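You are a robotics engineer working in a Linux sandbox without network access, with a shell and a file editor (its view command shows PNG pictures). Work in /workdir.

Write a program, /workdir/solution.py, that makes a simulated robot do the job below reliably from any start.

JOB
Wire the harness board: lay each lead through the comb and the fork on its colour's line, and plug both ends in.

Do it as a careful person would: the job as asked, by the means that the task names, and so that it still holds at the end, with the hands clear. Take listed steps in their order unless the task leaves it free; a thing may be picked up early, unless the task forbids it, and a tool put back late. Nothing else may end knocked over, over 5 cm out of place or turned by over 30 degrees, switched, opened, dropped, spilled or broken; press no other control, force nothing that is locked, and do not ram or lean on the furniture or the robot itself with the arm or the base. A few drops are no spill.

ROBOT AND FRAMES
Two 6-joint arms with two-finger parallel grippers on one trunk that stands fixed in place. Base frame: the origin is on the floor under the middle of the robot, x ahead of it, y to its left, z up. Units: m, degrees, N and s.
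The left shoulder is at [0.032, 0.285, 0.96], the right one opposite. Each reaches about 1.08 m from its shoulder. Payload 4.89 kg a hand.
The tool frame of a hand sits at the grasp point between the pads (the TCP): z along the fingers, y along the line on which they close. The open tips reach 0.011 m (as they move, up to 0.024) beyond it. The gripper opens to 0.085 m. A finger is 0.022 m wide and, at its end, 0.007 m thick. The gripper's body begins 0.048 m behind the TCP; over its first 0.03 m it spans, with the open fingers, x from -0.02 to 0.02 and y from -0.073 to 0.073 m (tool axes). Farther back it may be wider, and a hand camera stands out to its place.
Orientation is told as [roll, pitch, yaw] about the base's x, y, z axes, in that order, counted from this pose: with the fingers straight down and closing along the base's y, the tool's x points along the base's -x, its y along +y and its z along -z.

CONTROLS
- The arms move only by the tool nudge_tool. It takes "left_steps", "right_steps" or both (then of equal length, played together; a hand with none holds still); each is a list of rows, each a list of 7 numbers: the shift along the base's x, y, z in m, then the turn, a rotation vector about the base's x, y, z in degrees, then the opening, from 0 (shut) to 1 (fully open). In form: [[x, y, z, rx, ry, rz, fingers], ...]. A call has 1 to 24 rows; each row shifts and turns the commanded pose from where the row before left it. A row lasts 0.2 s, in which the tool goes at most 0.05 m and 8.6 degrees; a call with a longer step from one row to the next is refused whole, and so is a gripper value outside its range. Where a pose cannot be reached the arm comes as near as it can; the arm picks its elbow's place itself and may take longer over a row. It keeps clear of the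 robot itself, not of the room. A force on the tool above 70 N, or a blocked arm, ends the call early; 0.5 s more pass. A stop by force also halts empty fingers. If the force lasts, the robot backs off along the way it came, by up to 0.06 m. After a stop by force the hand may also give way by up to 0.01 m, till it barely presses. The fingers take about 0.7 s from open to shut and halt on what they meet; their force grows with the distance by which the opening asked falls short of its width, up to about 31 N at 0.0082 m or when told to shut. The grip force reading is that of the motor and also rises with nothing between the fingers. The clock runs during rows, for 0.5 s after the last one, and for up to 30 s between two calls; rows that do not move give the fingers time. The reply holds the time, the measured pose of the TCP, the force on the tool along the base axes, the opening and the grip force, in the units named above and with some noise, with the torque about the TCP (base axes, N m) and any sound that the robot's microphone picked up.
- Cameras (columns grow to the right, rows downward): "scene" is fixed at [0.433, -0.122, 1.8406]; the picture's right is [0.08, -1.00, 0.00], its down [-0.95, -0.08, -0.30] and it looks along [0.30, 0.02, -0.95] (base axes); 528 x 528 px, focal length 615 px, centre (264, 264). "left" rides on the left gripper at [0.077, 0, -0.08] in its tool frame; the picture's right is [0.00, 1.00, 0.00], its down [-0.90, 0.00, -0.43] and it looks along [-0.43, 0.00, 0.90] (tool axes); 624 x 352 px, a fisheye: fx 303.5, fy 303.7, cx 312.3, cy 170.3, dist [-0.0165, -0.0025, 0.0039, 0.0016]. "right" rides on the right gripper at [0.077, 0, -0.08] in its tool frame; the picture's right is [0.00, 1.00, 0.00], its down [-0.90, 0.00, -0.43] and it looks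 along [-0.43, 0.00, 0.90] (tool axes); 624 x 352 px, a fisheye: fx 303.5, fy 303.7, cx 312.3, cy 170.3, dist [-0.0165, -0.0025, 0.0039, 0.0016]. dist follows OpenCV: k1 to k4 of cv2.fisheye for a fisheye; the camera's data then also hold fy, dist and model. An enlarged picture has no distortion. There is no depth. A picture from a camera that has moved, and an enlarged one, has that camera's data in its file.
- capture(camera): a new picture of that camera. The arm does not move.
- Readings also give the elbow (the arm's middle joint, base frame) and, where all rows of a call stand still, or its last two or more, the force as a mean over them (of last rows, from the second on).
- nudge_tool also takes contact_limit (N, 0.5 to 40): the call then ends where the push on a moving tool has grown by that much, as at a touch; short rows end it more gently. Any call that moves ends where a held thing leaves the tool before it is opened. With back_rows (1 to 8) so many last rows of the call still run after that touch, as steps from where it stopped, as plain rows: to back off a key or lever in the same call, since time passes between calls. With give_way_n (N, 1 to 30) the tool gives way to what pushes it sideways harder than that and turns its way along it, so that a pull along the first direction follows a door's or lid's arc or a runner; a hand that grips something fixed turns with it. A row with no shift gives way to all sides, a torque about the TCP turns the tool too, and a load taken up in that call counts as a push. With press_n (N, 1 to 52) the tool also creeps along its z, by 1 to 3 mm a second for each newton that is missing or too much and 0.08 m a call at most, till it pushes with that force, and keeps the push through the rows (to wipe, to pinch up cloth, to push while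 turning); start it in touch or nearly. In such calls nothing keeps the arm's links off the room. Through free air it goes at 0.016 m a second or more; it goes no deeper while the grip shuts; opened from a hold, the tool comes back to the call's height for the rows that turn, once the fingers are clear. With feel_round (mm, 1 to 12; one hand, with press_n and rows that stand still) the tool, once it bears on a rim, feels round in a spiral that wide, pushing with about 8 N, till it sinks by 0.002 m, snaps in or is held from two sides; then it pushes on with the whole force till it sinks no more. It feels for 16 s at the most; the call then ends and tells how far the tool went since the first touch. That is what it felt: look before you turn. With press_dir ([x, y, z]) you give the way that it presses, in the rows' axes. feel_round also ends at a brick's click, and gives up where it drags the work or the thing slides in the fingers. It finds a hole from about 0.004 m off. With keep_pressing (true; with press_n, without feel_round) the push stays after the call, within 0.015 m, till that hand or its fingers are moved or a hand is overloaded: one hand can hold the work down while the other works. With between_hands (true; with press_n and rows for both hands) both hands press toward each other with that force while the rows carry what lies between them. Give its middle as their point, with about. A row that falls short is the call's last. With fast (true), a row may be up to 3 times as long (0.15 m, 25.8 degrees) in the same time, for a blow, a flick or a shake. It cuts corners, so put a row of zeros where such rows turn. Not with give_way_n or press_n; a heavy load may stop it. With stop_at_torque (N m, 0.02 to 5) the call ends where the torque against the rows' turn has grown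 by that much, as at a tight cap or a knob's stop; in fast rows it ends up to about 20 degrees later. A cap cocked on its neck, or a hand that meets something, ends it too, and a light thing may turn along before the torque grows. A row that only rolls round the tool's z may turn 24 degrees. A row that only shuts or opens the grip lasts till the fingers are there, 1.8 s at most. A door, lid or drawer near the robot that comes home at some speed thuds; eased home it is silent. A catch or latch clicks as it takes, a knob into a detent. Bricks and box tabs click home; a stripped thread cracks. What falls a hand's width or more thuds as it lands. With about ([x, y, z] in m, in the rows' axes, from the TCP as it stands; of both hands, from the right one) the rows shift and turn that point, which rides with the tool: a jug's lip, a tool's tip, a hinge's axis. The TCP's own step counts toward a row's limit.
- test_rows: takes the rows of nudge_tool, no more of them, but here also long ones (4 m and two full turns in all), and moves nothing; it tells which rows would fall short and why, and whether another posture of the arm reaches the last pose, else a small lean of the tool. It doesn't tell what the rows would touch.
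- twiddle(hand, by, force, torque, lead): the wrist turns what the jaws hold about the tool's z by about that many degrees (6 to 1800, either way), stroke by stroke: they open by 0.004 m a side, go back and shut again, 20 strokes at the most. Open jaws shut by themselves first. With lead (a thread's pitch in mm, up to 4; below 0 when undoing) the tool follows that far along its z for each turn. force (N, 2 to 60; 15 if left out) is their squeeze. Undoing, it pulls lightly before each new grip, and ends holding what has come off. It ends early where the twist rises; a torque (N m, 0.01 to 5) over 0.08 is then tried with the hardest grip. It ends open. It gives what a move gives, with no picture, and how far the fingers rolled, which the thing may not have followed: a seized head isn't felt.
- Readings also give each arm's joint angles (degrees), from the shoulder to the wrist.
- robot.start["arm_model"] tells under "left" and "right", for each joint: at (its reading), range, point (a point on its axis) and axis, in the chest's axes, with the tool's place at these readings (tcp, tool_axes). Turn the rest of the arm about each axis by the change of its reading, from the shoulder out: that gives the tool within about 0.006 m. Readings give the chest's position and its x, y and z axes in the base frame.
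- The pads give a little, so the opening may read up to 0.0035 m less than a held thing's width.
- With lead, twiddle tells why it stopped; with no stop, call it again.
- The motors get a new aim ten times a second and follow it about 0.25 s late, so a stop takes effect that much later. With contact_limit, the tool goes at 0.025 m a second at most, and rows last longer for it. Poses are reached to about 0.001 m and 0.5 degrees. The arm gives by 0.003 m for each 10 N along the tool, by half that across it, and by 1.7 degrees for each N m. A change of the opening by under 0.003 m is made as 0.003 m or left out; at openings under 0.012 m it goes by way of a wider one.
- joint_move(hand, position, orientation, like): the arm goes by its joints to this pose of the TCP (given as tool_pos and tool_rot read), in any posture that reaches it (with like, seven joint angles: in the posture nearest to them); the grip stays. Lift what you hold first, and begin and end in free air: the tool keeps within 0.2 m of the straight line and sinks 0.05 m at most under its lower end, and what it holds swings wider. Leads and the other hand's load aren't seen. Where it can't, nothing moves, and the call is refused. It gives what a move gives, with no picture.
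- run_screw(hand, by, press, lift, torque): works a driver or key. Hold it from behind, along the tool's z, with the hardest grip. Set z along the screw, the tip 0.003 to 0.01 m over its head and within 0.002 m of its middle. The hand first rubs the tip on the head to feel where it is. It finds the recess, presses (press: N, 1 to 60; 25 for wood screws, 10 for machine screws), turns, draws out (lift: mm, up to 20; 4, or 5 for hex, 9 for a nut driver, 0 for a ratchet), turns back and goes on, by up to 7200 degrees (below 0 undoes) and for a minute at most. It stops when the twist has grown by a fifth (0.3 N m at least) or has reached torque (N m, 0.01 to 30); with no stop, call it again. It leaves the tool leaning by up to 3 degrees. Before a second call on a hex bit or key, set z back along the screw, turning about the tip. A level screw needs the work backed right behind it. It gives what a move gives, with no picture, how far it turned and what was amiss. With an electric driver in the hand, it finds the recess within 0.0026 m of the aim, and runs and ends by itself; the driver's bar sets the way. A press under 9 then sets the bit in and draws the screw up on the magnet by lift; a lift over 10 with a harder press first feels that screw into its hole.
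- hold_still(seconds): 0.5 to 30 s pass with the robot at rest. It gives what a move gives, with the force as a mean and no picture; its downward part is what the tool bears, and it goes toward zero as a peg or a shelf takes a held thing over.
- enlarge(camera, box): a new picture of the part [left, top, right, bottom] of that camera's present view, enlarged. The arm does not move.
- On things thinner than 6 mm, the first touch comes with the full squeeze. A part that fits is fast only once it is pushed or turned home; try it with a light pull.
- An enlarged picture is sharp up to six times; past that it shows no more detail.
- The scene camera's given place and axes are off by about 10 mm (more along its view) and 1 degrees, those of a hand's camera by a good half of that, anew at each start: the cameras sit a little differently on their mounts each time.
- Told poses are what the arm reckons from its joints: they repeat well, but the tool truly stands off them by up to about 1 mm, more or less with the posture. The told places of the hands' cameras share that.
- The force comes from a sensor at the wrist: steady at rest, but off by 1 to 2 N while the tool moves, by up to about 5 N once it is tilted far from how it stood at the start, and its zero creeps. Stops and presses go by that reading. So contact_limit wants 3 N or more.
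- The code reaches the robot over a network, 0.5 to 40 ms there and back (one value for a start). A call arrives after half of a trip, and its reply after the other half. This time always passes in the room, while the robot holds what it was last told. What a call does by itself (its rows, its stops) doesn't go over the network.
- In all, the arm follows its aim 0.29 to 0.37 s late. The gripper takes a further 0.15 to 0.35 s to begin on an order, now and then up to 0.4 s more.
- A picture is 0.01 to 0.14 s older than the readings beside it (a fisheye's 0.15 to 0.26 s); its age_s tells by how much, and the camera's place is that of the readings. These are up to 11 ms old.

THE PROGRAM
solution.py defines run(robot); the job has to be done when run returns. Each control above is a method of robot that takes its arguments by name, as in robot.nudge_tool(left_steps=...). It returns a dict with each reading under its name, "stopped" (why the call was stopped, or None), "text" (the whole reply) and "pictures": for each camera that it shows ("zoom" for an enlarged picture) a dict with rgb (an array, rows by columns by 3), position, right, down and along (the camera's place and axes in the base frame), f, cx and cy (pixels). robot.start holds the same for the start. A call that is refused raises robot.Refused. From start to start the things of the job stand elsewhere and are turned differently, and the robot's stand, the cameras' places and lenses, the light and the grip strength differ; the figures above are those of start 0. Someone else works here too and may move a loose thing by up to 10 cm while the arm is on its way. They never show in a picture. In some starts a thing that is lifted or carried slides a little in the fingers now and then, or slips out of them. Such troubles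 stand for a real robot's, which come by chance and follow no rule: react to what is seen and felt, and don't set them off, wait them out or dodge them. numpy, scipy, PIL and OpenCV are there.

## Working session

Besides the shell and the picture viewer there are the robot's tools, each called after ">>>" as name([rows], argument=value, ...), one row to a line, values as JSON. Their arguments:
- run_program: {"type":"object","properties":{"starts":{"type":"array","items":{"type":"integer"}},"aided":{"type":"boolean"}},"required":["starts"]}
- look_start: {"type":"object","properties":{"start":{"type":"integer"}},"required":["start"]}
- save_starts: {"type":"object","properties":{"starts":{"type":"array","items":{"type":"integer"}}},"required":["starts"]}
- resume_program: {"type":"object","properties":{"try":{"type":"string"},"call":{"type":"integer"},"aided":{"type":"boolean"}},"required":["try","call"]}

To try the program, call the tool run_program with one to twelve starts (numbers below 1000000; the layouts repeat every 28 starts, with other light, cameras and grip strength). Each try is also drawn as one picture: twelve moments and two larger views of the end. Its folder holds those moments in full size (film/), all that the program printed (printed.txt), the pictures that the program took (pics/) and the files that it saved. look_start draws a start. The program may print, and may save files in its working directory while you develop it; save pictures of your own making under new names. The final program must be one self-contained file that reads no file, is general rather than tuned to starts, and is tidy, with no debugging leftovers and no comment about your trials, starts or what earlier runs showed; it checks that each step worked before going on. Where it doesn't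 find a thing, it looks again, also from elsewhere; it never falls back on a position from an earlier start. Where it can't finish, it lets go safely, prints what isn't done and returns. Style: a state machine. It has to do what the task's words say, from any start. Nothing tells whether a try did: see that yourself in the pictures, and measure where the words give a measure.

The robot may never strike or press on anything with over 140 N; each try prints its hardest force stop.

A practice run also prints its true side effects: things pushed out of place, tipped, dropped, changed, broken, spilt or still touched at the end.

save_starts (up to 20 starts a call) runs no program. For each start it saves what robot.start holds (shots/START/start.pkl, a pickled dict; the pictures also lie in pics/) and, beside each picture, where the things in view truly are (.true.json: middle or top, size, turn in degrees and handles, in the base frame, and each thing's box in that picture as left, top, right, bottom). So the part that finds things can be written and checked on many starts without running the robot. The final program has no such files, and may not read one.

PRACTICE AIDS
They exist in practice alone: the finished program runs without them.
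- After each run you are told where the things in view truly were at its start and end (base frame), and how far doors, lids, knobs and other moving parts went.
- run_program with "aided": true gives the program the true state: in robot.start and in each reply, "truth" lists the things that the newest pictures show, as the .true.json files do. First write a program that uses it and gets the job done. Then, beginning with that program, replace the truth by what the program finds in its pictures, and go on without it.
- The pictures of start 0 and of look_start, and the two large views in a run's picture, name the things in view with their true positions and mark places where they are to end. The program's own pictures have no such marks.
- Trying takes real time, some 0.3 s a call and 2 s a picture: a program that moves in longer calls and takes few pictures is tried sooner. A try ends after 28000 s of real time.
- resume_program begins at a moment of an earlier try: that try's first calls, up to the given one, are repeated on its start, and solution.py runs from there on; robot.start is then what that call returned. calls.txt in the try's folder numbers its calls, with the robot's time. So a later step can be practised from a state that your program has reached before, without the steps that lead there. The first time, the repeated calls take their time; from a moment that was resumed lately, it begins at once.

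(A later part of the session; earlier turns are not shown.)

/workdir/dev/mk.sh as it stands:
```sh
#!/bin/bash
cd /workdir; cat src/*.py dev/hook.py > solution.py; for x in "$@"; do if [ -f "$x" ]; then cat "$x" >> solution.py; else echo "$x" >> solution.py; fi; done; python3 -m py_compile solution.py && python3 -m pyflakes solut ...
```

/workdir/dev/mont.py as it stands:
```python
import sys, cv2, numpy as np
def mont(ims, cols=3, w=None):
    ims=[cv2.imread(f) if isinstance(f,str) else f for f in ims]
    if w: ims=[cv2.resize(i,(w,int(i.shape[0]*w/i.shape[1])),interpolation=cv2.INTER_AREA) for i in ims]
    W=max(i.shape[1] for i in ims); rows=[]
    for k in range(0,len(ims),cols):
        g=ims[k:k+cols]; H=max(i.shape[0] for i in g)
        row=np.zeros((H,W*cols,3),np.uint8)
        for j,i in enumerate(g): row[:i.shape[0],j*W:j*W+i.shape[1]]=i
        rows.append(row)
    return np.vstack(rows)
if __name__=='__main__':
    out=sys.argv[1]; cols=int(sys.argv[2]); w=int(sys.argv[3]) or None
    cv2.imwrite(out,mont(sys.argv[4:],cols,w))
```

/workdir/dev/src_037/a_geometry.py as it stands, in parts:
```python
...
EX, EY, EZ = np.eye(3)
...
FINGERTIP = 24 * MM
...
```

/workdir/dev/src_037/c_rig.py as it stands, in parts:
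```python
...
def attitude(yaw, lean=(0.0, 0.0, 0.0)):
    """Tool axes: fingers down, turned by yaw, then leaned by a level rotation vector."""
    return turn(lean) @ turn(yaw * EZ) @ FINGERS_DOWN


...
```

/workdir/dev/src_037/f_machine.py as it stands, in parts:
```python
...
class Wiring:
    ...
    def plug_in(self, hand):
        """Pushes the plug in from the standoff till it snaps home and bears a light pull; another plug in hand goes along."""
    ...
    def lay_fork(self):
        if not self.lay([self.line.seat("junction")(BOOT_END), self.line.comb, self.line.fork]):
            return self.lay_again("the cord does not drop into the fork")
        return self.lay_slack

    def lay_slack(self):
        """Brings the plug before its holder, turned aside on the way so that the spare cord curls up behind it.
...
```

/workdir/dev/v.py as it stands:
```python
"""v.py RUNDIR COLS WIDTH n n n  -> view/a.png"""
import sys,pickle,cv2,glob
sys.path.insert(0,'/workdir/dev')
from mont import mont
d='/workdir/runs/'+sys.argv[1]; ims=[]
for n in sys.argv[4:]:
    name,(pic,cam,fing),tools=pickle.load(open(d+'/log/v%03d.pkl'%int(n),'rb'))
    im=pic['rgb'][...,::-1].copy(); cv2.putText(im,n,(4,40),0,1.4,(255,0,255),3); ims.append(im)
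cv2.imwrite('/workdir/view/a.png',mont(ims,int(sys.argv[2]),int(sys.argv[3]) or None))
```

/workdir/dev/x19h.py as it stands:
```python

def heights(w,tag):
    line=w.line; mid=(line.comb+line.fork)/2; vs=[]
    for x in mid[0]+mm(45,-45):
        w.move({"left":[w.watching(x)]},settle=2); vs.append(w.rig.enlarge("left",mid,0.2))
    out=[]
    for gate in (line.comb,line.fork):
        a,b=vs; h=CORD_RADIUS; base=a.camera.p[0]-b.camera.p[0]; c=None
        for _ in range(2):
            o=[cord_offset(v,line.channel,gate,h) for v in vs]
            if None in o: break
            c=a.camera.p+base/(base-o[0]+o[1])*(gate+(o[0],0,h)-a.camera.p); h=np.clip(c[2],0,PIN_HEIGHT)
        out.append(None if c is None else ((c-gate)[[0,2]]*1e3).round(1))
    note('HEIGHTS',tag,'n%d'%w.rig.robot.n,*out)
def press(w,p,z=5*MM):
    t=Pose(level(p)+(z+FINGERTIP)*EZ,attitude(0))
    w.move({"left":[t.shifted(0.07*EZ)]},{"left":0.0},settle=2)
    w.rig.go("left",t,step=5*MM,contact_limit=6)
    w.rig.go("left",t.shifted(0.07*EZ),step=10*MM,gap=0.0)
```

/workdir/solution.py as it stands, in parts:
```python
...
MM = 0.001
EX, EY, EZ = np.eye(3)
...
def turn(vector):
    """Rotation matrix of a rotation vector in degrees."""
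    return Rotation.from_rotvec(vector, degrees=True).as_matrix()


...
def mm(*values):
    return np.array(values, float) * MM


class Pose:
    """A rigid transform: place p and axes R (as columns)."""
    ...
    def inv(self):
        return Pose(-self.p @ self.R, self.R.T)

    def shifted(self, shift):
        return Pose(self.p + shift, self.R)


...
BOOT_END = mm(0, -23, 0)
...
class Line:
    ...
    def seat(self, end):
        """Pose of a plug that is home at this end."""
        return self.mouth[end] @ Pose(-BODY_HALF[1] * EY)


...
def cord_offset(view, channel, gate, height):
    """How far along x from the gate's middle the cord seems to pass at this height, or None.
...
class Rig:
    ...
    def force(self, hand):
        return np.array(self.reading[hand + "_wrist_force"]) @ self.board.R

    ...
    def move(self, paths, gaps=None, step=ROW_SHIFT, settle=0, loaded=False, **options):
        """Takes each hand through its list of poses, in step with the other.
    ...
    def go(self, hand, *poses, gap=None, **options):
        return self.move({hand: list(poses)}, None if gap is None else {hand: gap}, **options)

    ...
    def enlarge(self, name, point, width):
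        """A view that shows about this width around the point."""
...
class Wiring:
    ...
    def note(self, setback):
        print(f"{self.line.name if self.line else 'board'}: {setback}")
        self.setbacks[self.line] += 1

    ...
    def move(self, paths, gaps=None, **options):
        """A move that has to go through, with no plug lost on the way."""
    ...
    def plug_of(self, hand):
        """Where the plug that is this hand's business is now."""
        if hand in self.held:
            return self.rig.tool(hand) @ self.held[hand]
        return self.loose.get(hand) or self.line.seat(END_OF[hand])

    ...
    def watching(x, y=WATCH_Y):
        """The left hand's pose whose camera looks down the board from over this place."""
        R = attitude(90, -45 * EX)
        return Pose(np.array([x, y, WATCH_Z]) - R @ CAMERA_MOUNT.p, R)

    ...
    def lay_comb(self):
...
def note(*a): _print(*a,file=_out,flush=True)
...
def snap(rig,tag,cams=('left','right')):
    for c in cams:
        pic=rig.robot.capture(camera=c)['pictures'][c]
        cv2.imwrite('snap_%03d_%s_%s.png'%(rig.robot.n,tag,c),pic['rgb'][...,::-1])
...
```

View /workdir/view/a.png

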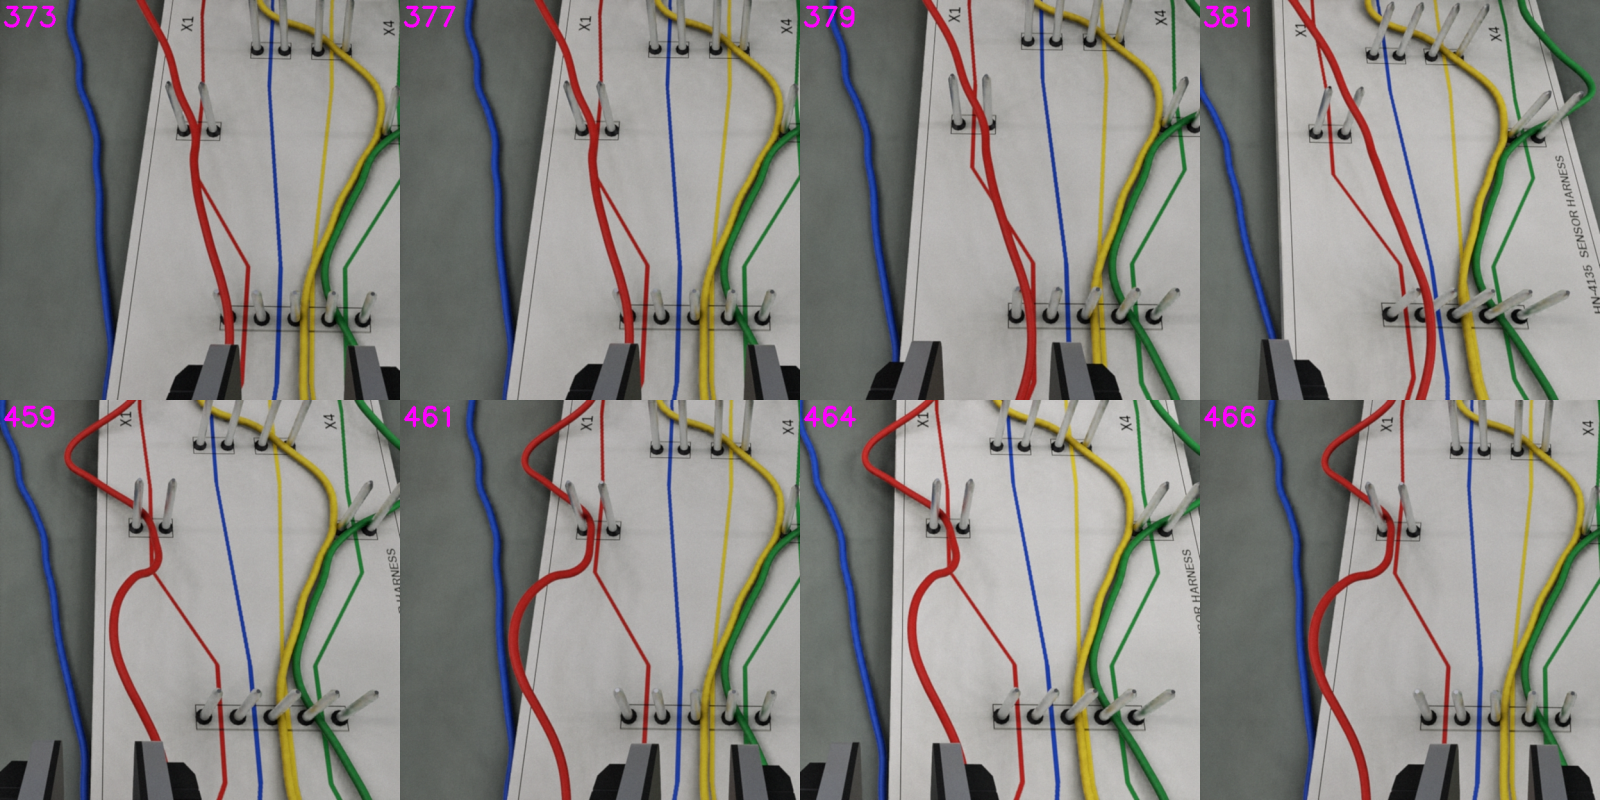

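```bash
cd /workdir && cat > dev/x21.py <<'EOF'

def shape(w,tag):
    line=w.line; mid=(line.comb+line.fork)/2; vs=[]
    for x in mid[0]+mm(45,-45):
        w.move({"left":[w.watching(x,0.19)]},settle=2); vs.append(w.rig.enlarge("left",mid,0.3))
    out=[]
    for y in mm(95,75,45,15,-15,-45,-75):
        gate=np.array([np.interp(y,[line.fork[1],line.comb[1]],[line.fork[0],line.comb[0]]),y,0])
        a,b=vs; h=20*MM; base=a.camera.p[0]-b.camera.p[0]; c=None
        for _ in range(3):
            o=[_co(v,line.channel,gate,h) for v in vs]
            if None in o: break
            c=a.camera.p+base/(base-o[0]+o[1])*(gate+(o[0],0,h)-a.camera.p); h=np.clip(c[2],0,0.09)
        out.append(None if c is None else (c[[0,2]]*1e3).round().astype(int).tolist())
    note('SHAPE',tag,'n%d'%w.rig.robot.n,*out)
_co=cord_offset.__closure__[[i for i,c in enumerate(cord_offset.__closure__) if getattr(c.cell_contents,'__name__','')=='cord_offset'][0]].cell_contents
def MAIN(w):
    line=w.line; boot=line.seat("junction")(BOOT_END)
    w.lay_comb()
    tool=w.rig.tool("right"); plug=w.plug_of("right")
    shape(w,'roll 0')
    for roll in (45,-45,0):
        w.rig.go("right",plug@Pose(R=turn(roll*EY))@w.held["right"].inv(),step=20*MM,settle=2)
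        shape(w,'roll %d'%roll)
    w.rig.go("right",tool.shifted(20*MM*EY),step=20*MM,settle=2); shape(w,'slack 20')
    w.rig.go("right",tool.shifted(-8*MM*EY),step=5*MM,settle=2,contact_limit=4); shape(w,'taut 8'); note(w.rig.force("right"))
    snap(w.rig,'end',('scene',))
EOF
bash dev/mk.sh "RESUME=('037_start87',357,'plug_holder')" "ABORT=99" "TMAX=9999" dev/x21.py; cp solution.py dev/a.py;  bash dev/mk.sh "RESUME=('036_start3',308,'plug_holder')" "ABORT=99" "TMAX=9999" dev/x21.py; cp solution.py dev/b_.py; cp dev/a.py solution.py
```

```text
(no output)
```

>>> resume_program(try="037_start87", call=357)

```text
start 87: the program ran to its end; ended at 530 s after 38 calls; force stops 0; side effects: hb red lead b is still touched; picture: runs/043_start87/film.png
truly, at the start (base frame, m): sensor lead middle [1.022, 0.003, 0.745]; lead plug middle [1.082, 0.236, 0.747], turned -10.0 degrees; lead plug middle [0.979, -0.231, 0.747], turned -176.0 degrees; sensor lead middle [1.013, -0.065, 0.743]; lead plug middle [1.008, 0.214, 0.747], turned -7.0 degrees; lead plug middle [1.016, -0.342, 0.747], turned 162.0 degrees; sensor lead middle [0.963, -0.082, 0.743]; lead plug middle [0.953, 0.2, 0.747], turned 2.0 degrees; lead plug middle [0.973, -0.364, 0.747], turned -178.0 degrees; sensor lead middle [0.719, -0.122, 0.743]; lead plug middle [0.724, 0.123, 0.747], turned -1.0 degrees; lead plug middle [0.713, -0.366, 0.747], turned 179.0 degrees
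truly, at the end (base frame, m): sensor lead middle [0.826, -0.039, 0.819]; lead plug middle [0.888, 0.192, 0.772], turned -1.0 degrees; lead plug middle [0.748, -0.258, 0.893], turned 161.0 degrees; sensor lead middle [0.964, -0.09, 0.743]; lead plug middle [0.933, 0.187, 0.747], turned -5.0 degrees; lead plug middle [1.025, -0.365, 0.747], turned -171.0 degrees; sensor lead middle [0.814, -0.07, 0.758]; lead plug middle [0.808, 0.192, 0.772], turned 0.0 degrees; lead plug middle [0.805, -0.302, 0.772], turned 180.0 degrees; sensor lead middle [0.77, -0.031, 0.758]; lead plug middle [0.768, 0.192, 0.772], turned 0.0 degrees; lead plug middle [0.76, -0.227, 0.772], turned 180.0 degrees; wiring chart middle [1.141, -0.034, 0.873], turned -88.0 degrees
```

```bash
cd /workdir && cp dev/b_.py solution.py
```

```text
(no output)
```

>>> resume_program(try="036_start3", call=308)

```text
start 3: the program ran to its end; ended at 446 s after 38 calls; force stops 0; side effects: hb red lead b is still touched; picture: runs/044_start3/film.png
truly, at the start (base frame, m): sensor lead middle [1.022, 0.003, 0.745]; lead plug middle [1.082, 0.236, 0.747], turned -10.0 degrees; lead plug middle [0.979, -0.231, 0.747], turned -176.0 degrees; sensor lead middle [1.013, -0.065, 0.743]; lead plug middle [1.008, 0.214, 0.747], turned -7.0 degrees; lead plug middle [1.016, -0.342, 0.747], turned 162.0 degrees; sensor lead middle [0.963, -0.082, 0.743]; lead plug middle [0.953, 0.2, 0.747], turned 2.0 degrees; lead plug middle [0.973, -0.364, 0.747], turned -178.0 degrees; sensor lead middle [0.719, -0.122, 0.743]; lead plug middle [0.724, 0.123, 0.747], turned -1.0 degrees; lead plug middle [0.713, -0.366, 0.747], turned 179.0 degrees
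truly, at the end (base frame, m): sensor lead middle [0.83, -0.04, 0.816]; lead plug middle [0.887, 0.192, 0.772], turned -1.0 degrees; lead plug middle [0.754, -0.259, 0.892], turned 162.0 degrees; sensor lead middle [0.954, -0.086, 0.743]; lead plug middle [0.96, 0.195, 0.747], turned -10.0 degrees; lead plug middle [0.971, -0.368, 0.747], turned -179.0 degrees; sensor lead middle [0.814, -0.071, 0.758]; lead plug middle [0.808, 0.192, 0.772], turned 0.0 degrees; lead plug middle [0.805, -0.302, 0.771], turned 179.0 degrees; sensor lead middle [0.77, -0.031, 0.758]; lead plug middle [0.768, 0.192, 0.772], turned 1.0 degrees; lead plug middle [0.76, -0.227, 0.771], turned 180.0 degrees; wiring chart middle [1.06, -0.164, 0.875], turned -83.0 degrees
```

```bash
cd /workdir && grep -E "SHAPE|stopped|!!|^\[" runs/043*/out.txt runs/044*/out.txt | cut -c1-200
```

```text
runs/043_start87/out.txt:SHAPE roll 0 n369 [29, 38] [27, 43] [22, 49] [10, 57] [10, 57] None None
runs/043_start87/out.txt:SHAPE roll 45 n374 [29, 38] [28, 45] [22, 54] [10, 61] [-5, 63] None None
runs/043_start87/out.txt:SHAPE roll -45 n379 [28, 34] [25, 35] [20, 44] [8, 51] [7, 50] None None
runs/043_start87/out.txt:SHAPE roll 0 n384 [29, 35] [27, 40] [22, 48] [11, 55] [-6, 58] None None
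runs/043_start87/out.txt:SHAPE slack 20 n389 [30, 22] [32, 30] [29, 32] [18, 36] [-5, 40] None None
runs/043_start87/out.txt:SHAPE taut 8 n394 [25, 39] [21, 48] [14, 56] [3, 64] None None None
runs/043_start87/out.txt:[ 0.9  1.8 -1.2]
runs/044_start3/out.txt:SHAPE roll 0 n320 [32, 27] [29, 34] [24, 39] [17, 46] [0, 58] None None
runs/044_start3/out.txt:SHAPE roll 45 n325 [33, 28] [32, 38] [28, 42] [21, 52] [4, 61] None None
runs/044_start3/out.txt:SHAPE roll -45 n330 [29, 29] [26, 29] [20, 35] [13, 41] [-3, 53] None None
runs/044_start3/out.txt:SHAPE roll 0 n335 [31, 27] [29, 35] [24, 39] [17, 47] [0, 58] None None
runs/044_start3/out.txt:SHAPE slack 20 n340 [32, 12] [32, 13] [30, 13] [25, 19] [5, 35] None None
runs/044_start3/out.txt:SHAPE taut 8 n345 [28, 37] [24, 42] [18, 48] [10, 55] [-4, 63] None None
runs/044_start3/out.txt:[ 0.2  0.3 -1.6]
```

```bash
cd /workdir && python3 - <<'EOF'
s=open('dev/x21.py').read()
open('dev/x21h.py','w').write(s[:s.index('def MAIN')])
open('dev/x22.py','w').write('''
def MAIN(w):
    global OVER_PINS,BETWEEN_PINS
    line=w.line; w.strays=lambda l:set()
    for curl,(o,b) in ((0,(48,-5)),(1,(48,-5)),(0,(45,-15))):
        OVER_PINS,BETWEEN_PINS=o*MM,b*MM
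        note(w.lay_comb().__name__); shape(w,'comb')
        note(w.lay_fork().__name__); shape(w,'fork')
        w.curls[line]=curl; w.lay_slack(); shape(w,'slack'); heights(w,'slack')
    w.plug_in("right"); heights(w,'plugged')
''')
EOF
bash dev/mk.sh "RESUME=('037_start87',357,'plug_holder')" "ABORT=99" "TMAX=9999" dev/x19h.py dev/x21h.py dev/x22.py
```

```text
(no output)
```

>>> resume_program(try="037_start87", call=357)

```text
start 87: the program ran to its end; ended at 615 s after 108 calls; force stops 0; side effects: none; picture: runs/045_start87/film.png
truly, at the start (base frame, m): sensor lead middle [1.022, 0.003, 0.745]; lead plug middle [1.082, 0.236, 0.747], turned -10.0 degrees; lead plug middle [0.979, -0.231, 0.747], turned -176.0 degrees; sensor lead middle [1.013, -0.065, 0.743]; lead plug middle [1.008, 0.214, 0.747], turned -7.0 degrees; lead plug middle [1.016, -0.342, 0.747], turned 162.0 degrees; sensor lead middle [0.963, -0.082, 0.743]; lead plug middle [0.953, 0.2, 0.747], turned 2.0 degrees; lead plug middle [0.973, -0.364, 0.747], turned -178.0 degrees; sensor lead middle [0.719, -0.122, 0.743]; lead plug middle [0.724, 0.123, 0.747], turned -1.0 degrees; lead plug middle [0.713, -0.366, 0.747], turned 179.0 degrees
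truly, at the end (base frame, m): sensor lead middle [0.888, -0.031, 0.776]; lead plug middle [0.886, 0.19, 0.772], turned -7.0 degrees; lead plug middle [0.896, -0.227, 0.771], turned 179.0 degrees; sensor lead middle [0.964, -0.09, 0.743]; lead plug middle [1.025, -0.365, 0.747], turned -171.0 degrees; sensor lead middle [0.814, -0.07, 0.758]; lead plug middle [0.808, 0.192, 0.772], turned 0.0 degrees; lead plug middle [0.805, -0.302, 0.772], turned 180.0 degrees; sensor lead middle [0.77, -0.031, 0.758]; lead plug middle [0.768, 0.192, 0.772], turned 0.0 degrees; lead plug middle [0.76, -0.227, 0.772], turned 180.0 degrees; wiring chart middle [1.141, -0.034, 0.873], turned -88.0 degrees
```

```bash
cd /workdir && grep -E "SHAPE|HEIGHTS|stopped|!!|^\[" runs/045*/out.txt | cut -c1-200
```

```text
SHAPE comb n369 [27, 9] [26, 11] [22, 18] [11, 19] None None None
SHAPE fork n379 [28, 10] [31, 18] [41, 20] [48, 10] [51, 7] [63, 3] [74, 7]
SHAPE slack n385 [25, 24] [28, 33] [33, 42] [33, 36] [37, 9] None [112, -4]
HEIGHTS slack n389 [ 0.3 34. ] [ 0.9 -6.4]
SHAPE comb n401 [28, 10] [26, 16] [22, 18] [11, 19] [-6, 19] None None
SHAPE fork n411 [28, 10] [31, 19] [41, 21] [48, 11] [51, 8] [64, 9] [74, 7]
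SHAPE slack n417 [21, 20] [23, 24] [28, 27] [29, 21] [34, 7] [64, 1] [116, 15]
HEIGHTS slack n421 [-4.  24.6] [2.4 3.1]
SHAPE comb n433 [32, 11] [32, 12] [29, 7] [20, 10] [2, 6] None None
SHAPE fork n443 [26, 20] [31, 26] [43, 27] [50, 22] [52, 14] [62, 6] [73, 2]
SHAPE slack n449 [23, 26] [25, 31] [35, 44] [37, 40] [39, 22] [59, 12] [111, 8]
HEIGHTS slack n453 [-0.1 34.5] [ 2.4 23.1]
     n456 stopped in row 14 (right hand): the force on the tool changed by as much as was asked; the | snap
HEIGHTS plugged n465 [ 9.1 45.9] [ 10.9 -51.8]
```

```bash
cd /workdir && cat > dev/x22.py <<'EOF'

def MAIN(w):
    global OVER_PINS,BETWEEN_PINS
    line=w.line; w.strays=lambda l:set()
    OVER_PINS,BETWEEN_PINS=48*MM,-5*MM
    note(w.lay_comb().__name__); 
    note(w.lay_fork().__name__); shape(w,'fork')
    t=Pose(line.comb+(6*MM+FINGERTIP)*EZ,attitude(0))
    w.move({"left":[t.shifted(0.07*EZ)]},{"left":GAP},settle=2)
    w.rig.go("left",t,step=5*MM,contact_limit=6)
    w.curls[line]=0
    w.lay_slack(); snap(w.rig,'slack',('scene','left'))
    w.plug_in("right")
    w.rig.go("right",w.rig.tool("right").shifted(mm(-100,-100,100)))
    snap(w.rig,'plugged',('scene','left'))
    w.rig.go("left",t.shifted(0.07*EZ),step=5*MM)
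    heights(w,'released'); shape(w,'released')
    w.rig.robot.hold_still(seconds=10); heights(w,'later')
GAP=30*MM
EOF
bash dev/mk.sh "RESUME=('037_start87',357,'plug_holder')" "ABORT=99" "TMAX=9999" dev/x19h.py dev/x21h.py dev/x22.py
```

```text
(no output)
```

>>> resume_program(try="037_start87", call=357)

```text
start 87: the program ran to its end; ended at 558 s after 46 calls; force stops 0; side effects: none; picture: runs/046_start87/film.png
truly, at the start (base frame, m): sensor lead middle [1.022, 0.003, 0.745]; lead plug middle [1.082, 0.236, 0.747], turned -10.0 degrees; lead plug middle [0.979, -0.231, 0.747], turned -176.0 degrees; sensor lead middle [1.013, -0.065, 0.743]; lead plug middle [1.008, 0.214, 0.747], turned -7.0 degrees; lead plug middle [1.016, -0.342, 0.747], turned 162.0 degrees; sensor lead middle [0.963, -0.082, 0.743]; lead plug middle [0.953, 0.2, 0.747], turned 2.0 degrees; lead plug middle [0.973, -0.364, 0.747], turned -178.0 degrees; sensor lead middle [0.719, -0.122, 0.743]; lead plug middle [0.724, 0.123, 0.747], turned -1.0 degrees; lead plug middle [0.713, -0.366, 0.747], turned 179.0 degrees
truly, at the end (base frame, m): sensor lead middle [0.888, -0.031, 0.765]; lead plug middle [0.888, 0.192, 0.772], turned -1.0 degrees; lead plug middle [0.896, -0.227, 0.772], turned 179.0 degrees; sensor lead middle [0.964, -0.09, 0.743]; lead plug middle [0.933, 0.187, 0.747], turned -5.0 degrees; lead plug middle [1.025, -0.365, 0.747], turned -171.0 degrees; sensor lead middle [0.814, -0.07, 0.758]; lead plug middle [0.808, 0.192, 0.772], turned 0.0 degrees; lead plug middle [0.805, -0.302, 0.772], turned 180.0 degrees; sensor lead middle [0.77, -0.031, 0.758]; lead plug middle [0.768, 0.192, 0.772], turned 0.0 degrees;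 lead plug middle [0.76, -0.227, 0.772], turned 180.0 degrees; wiring chart middle [1.141, -0.034, 0.873], turned -88.0 degrees
```

```bash
cd /workdir && grep -E "SHAPE|HEIGHTS|stopped|!!|^\[" runs/046*/out.txt | cut -c1-200; python3 dev/v.py 046_start87 3 500 358 $(ls runs/046_start87/log | grep v | sed 's/v//;s/.pkl//' | tail -2)
```

```text
SHAPE fork n373 [28, 6] [32, 15] [41, 13] [48, 7] [51, 4] [64, 0] [74, 1]
     n382 stopped in row 14 (right hand): the force on the tool changed by as much as was asked; the | snap
HEIGHTS released n394 [ 2.2 20.6] [-0.2  2.6]
SHAPE released n398 [25, 18] [31, 25] [40, 29] [43, 24] [46, 10] [61, 10] [98, 14]
HEIGHTS later n403 [ 2.  21.1] [0.9 2.6]
```

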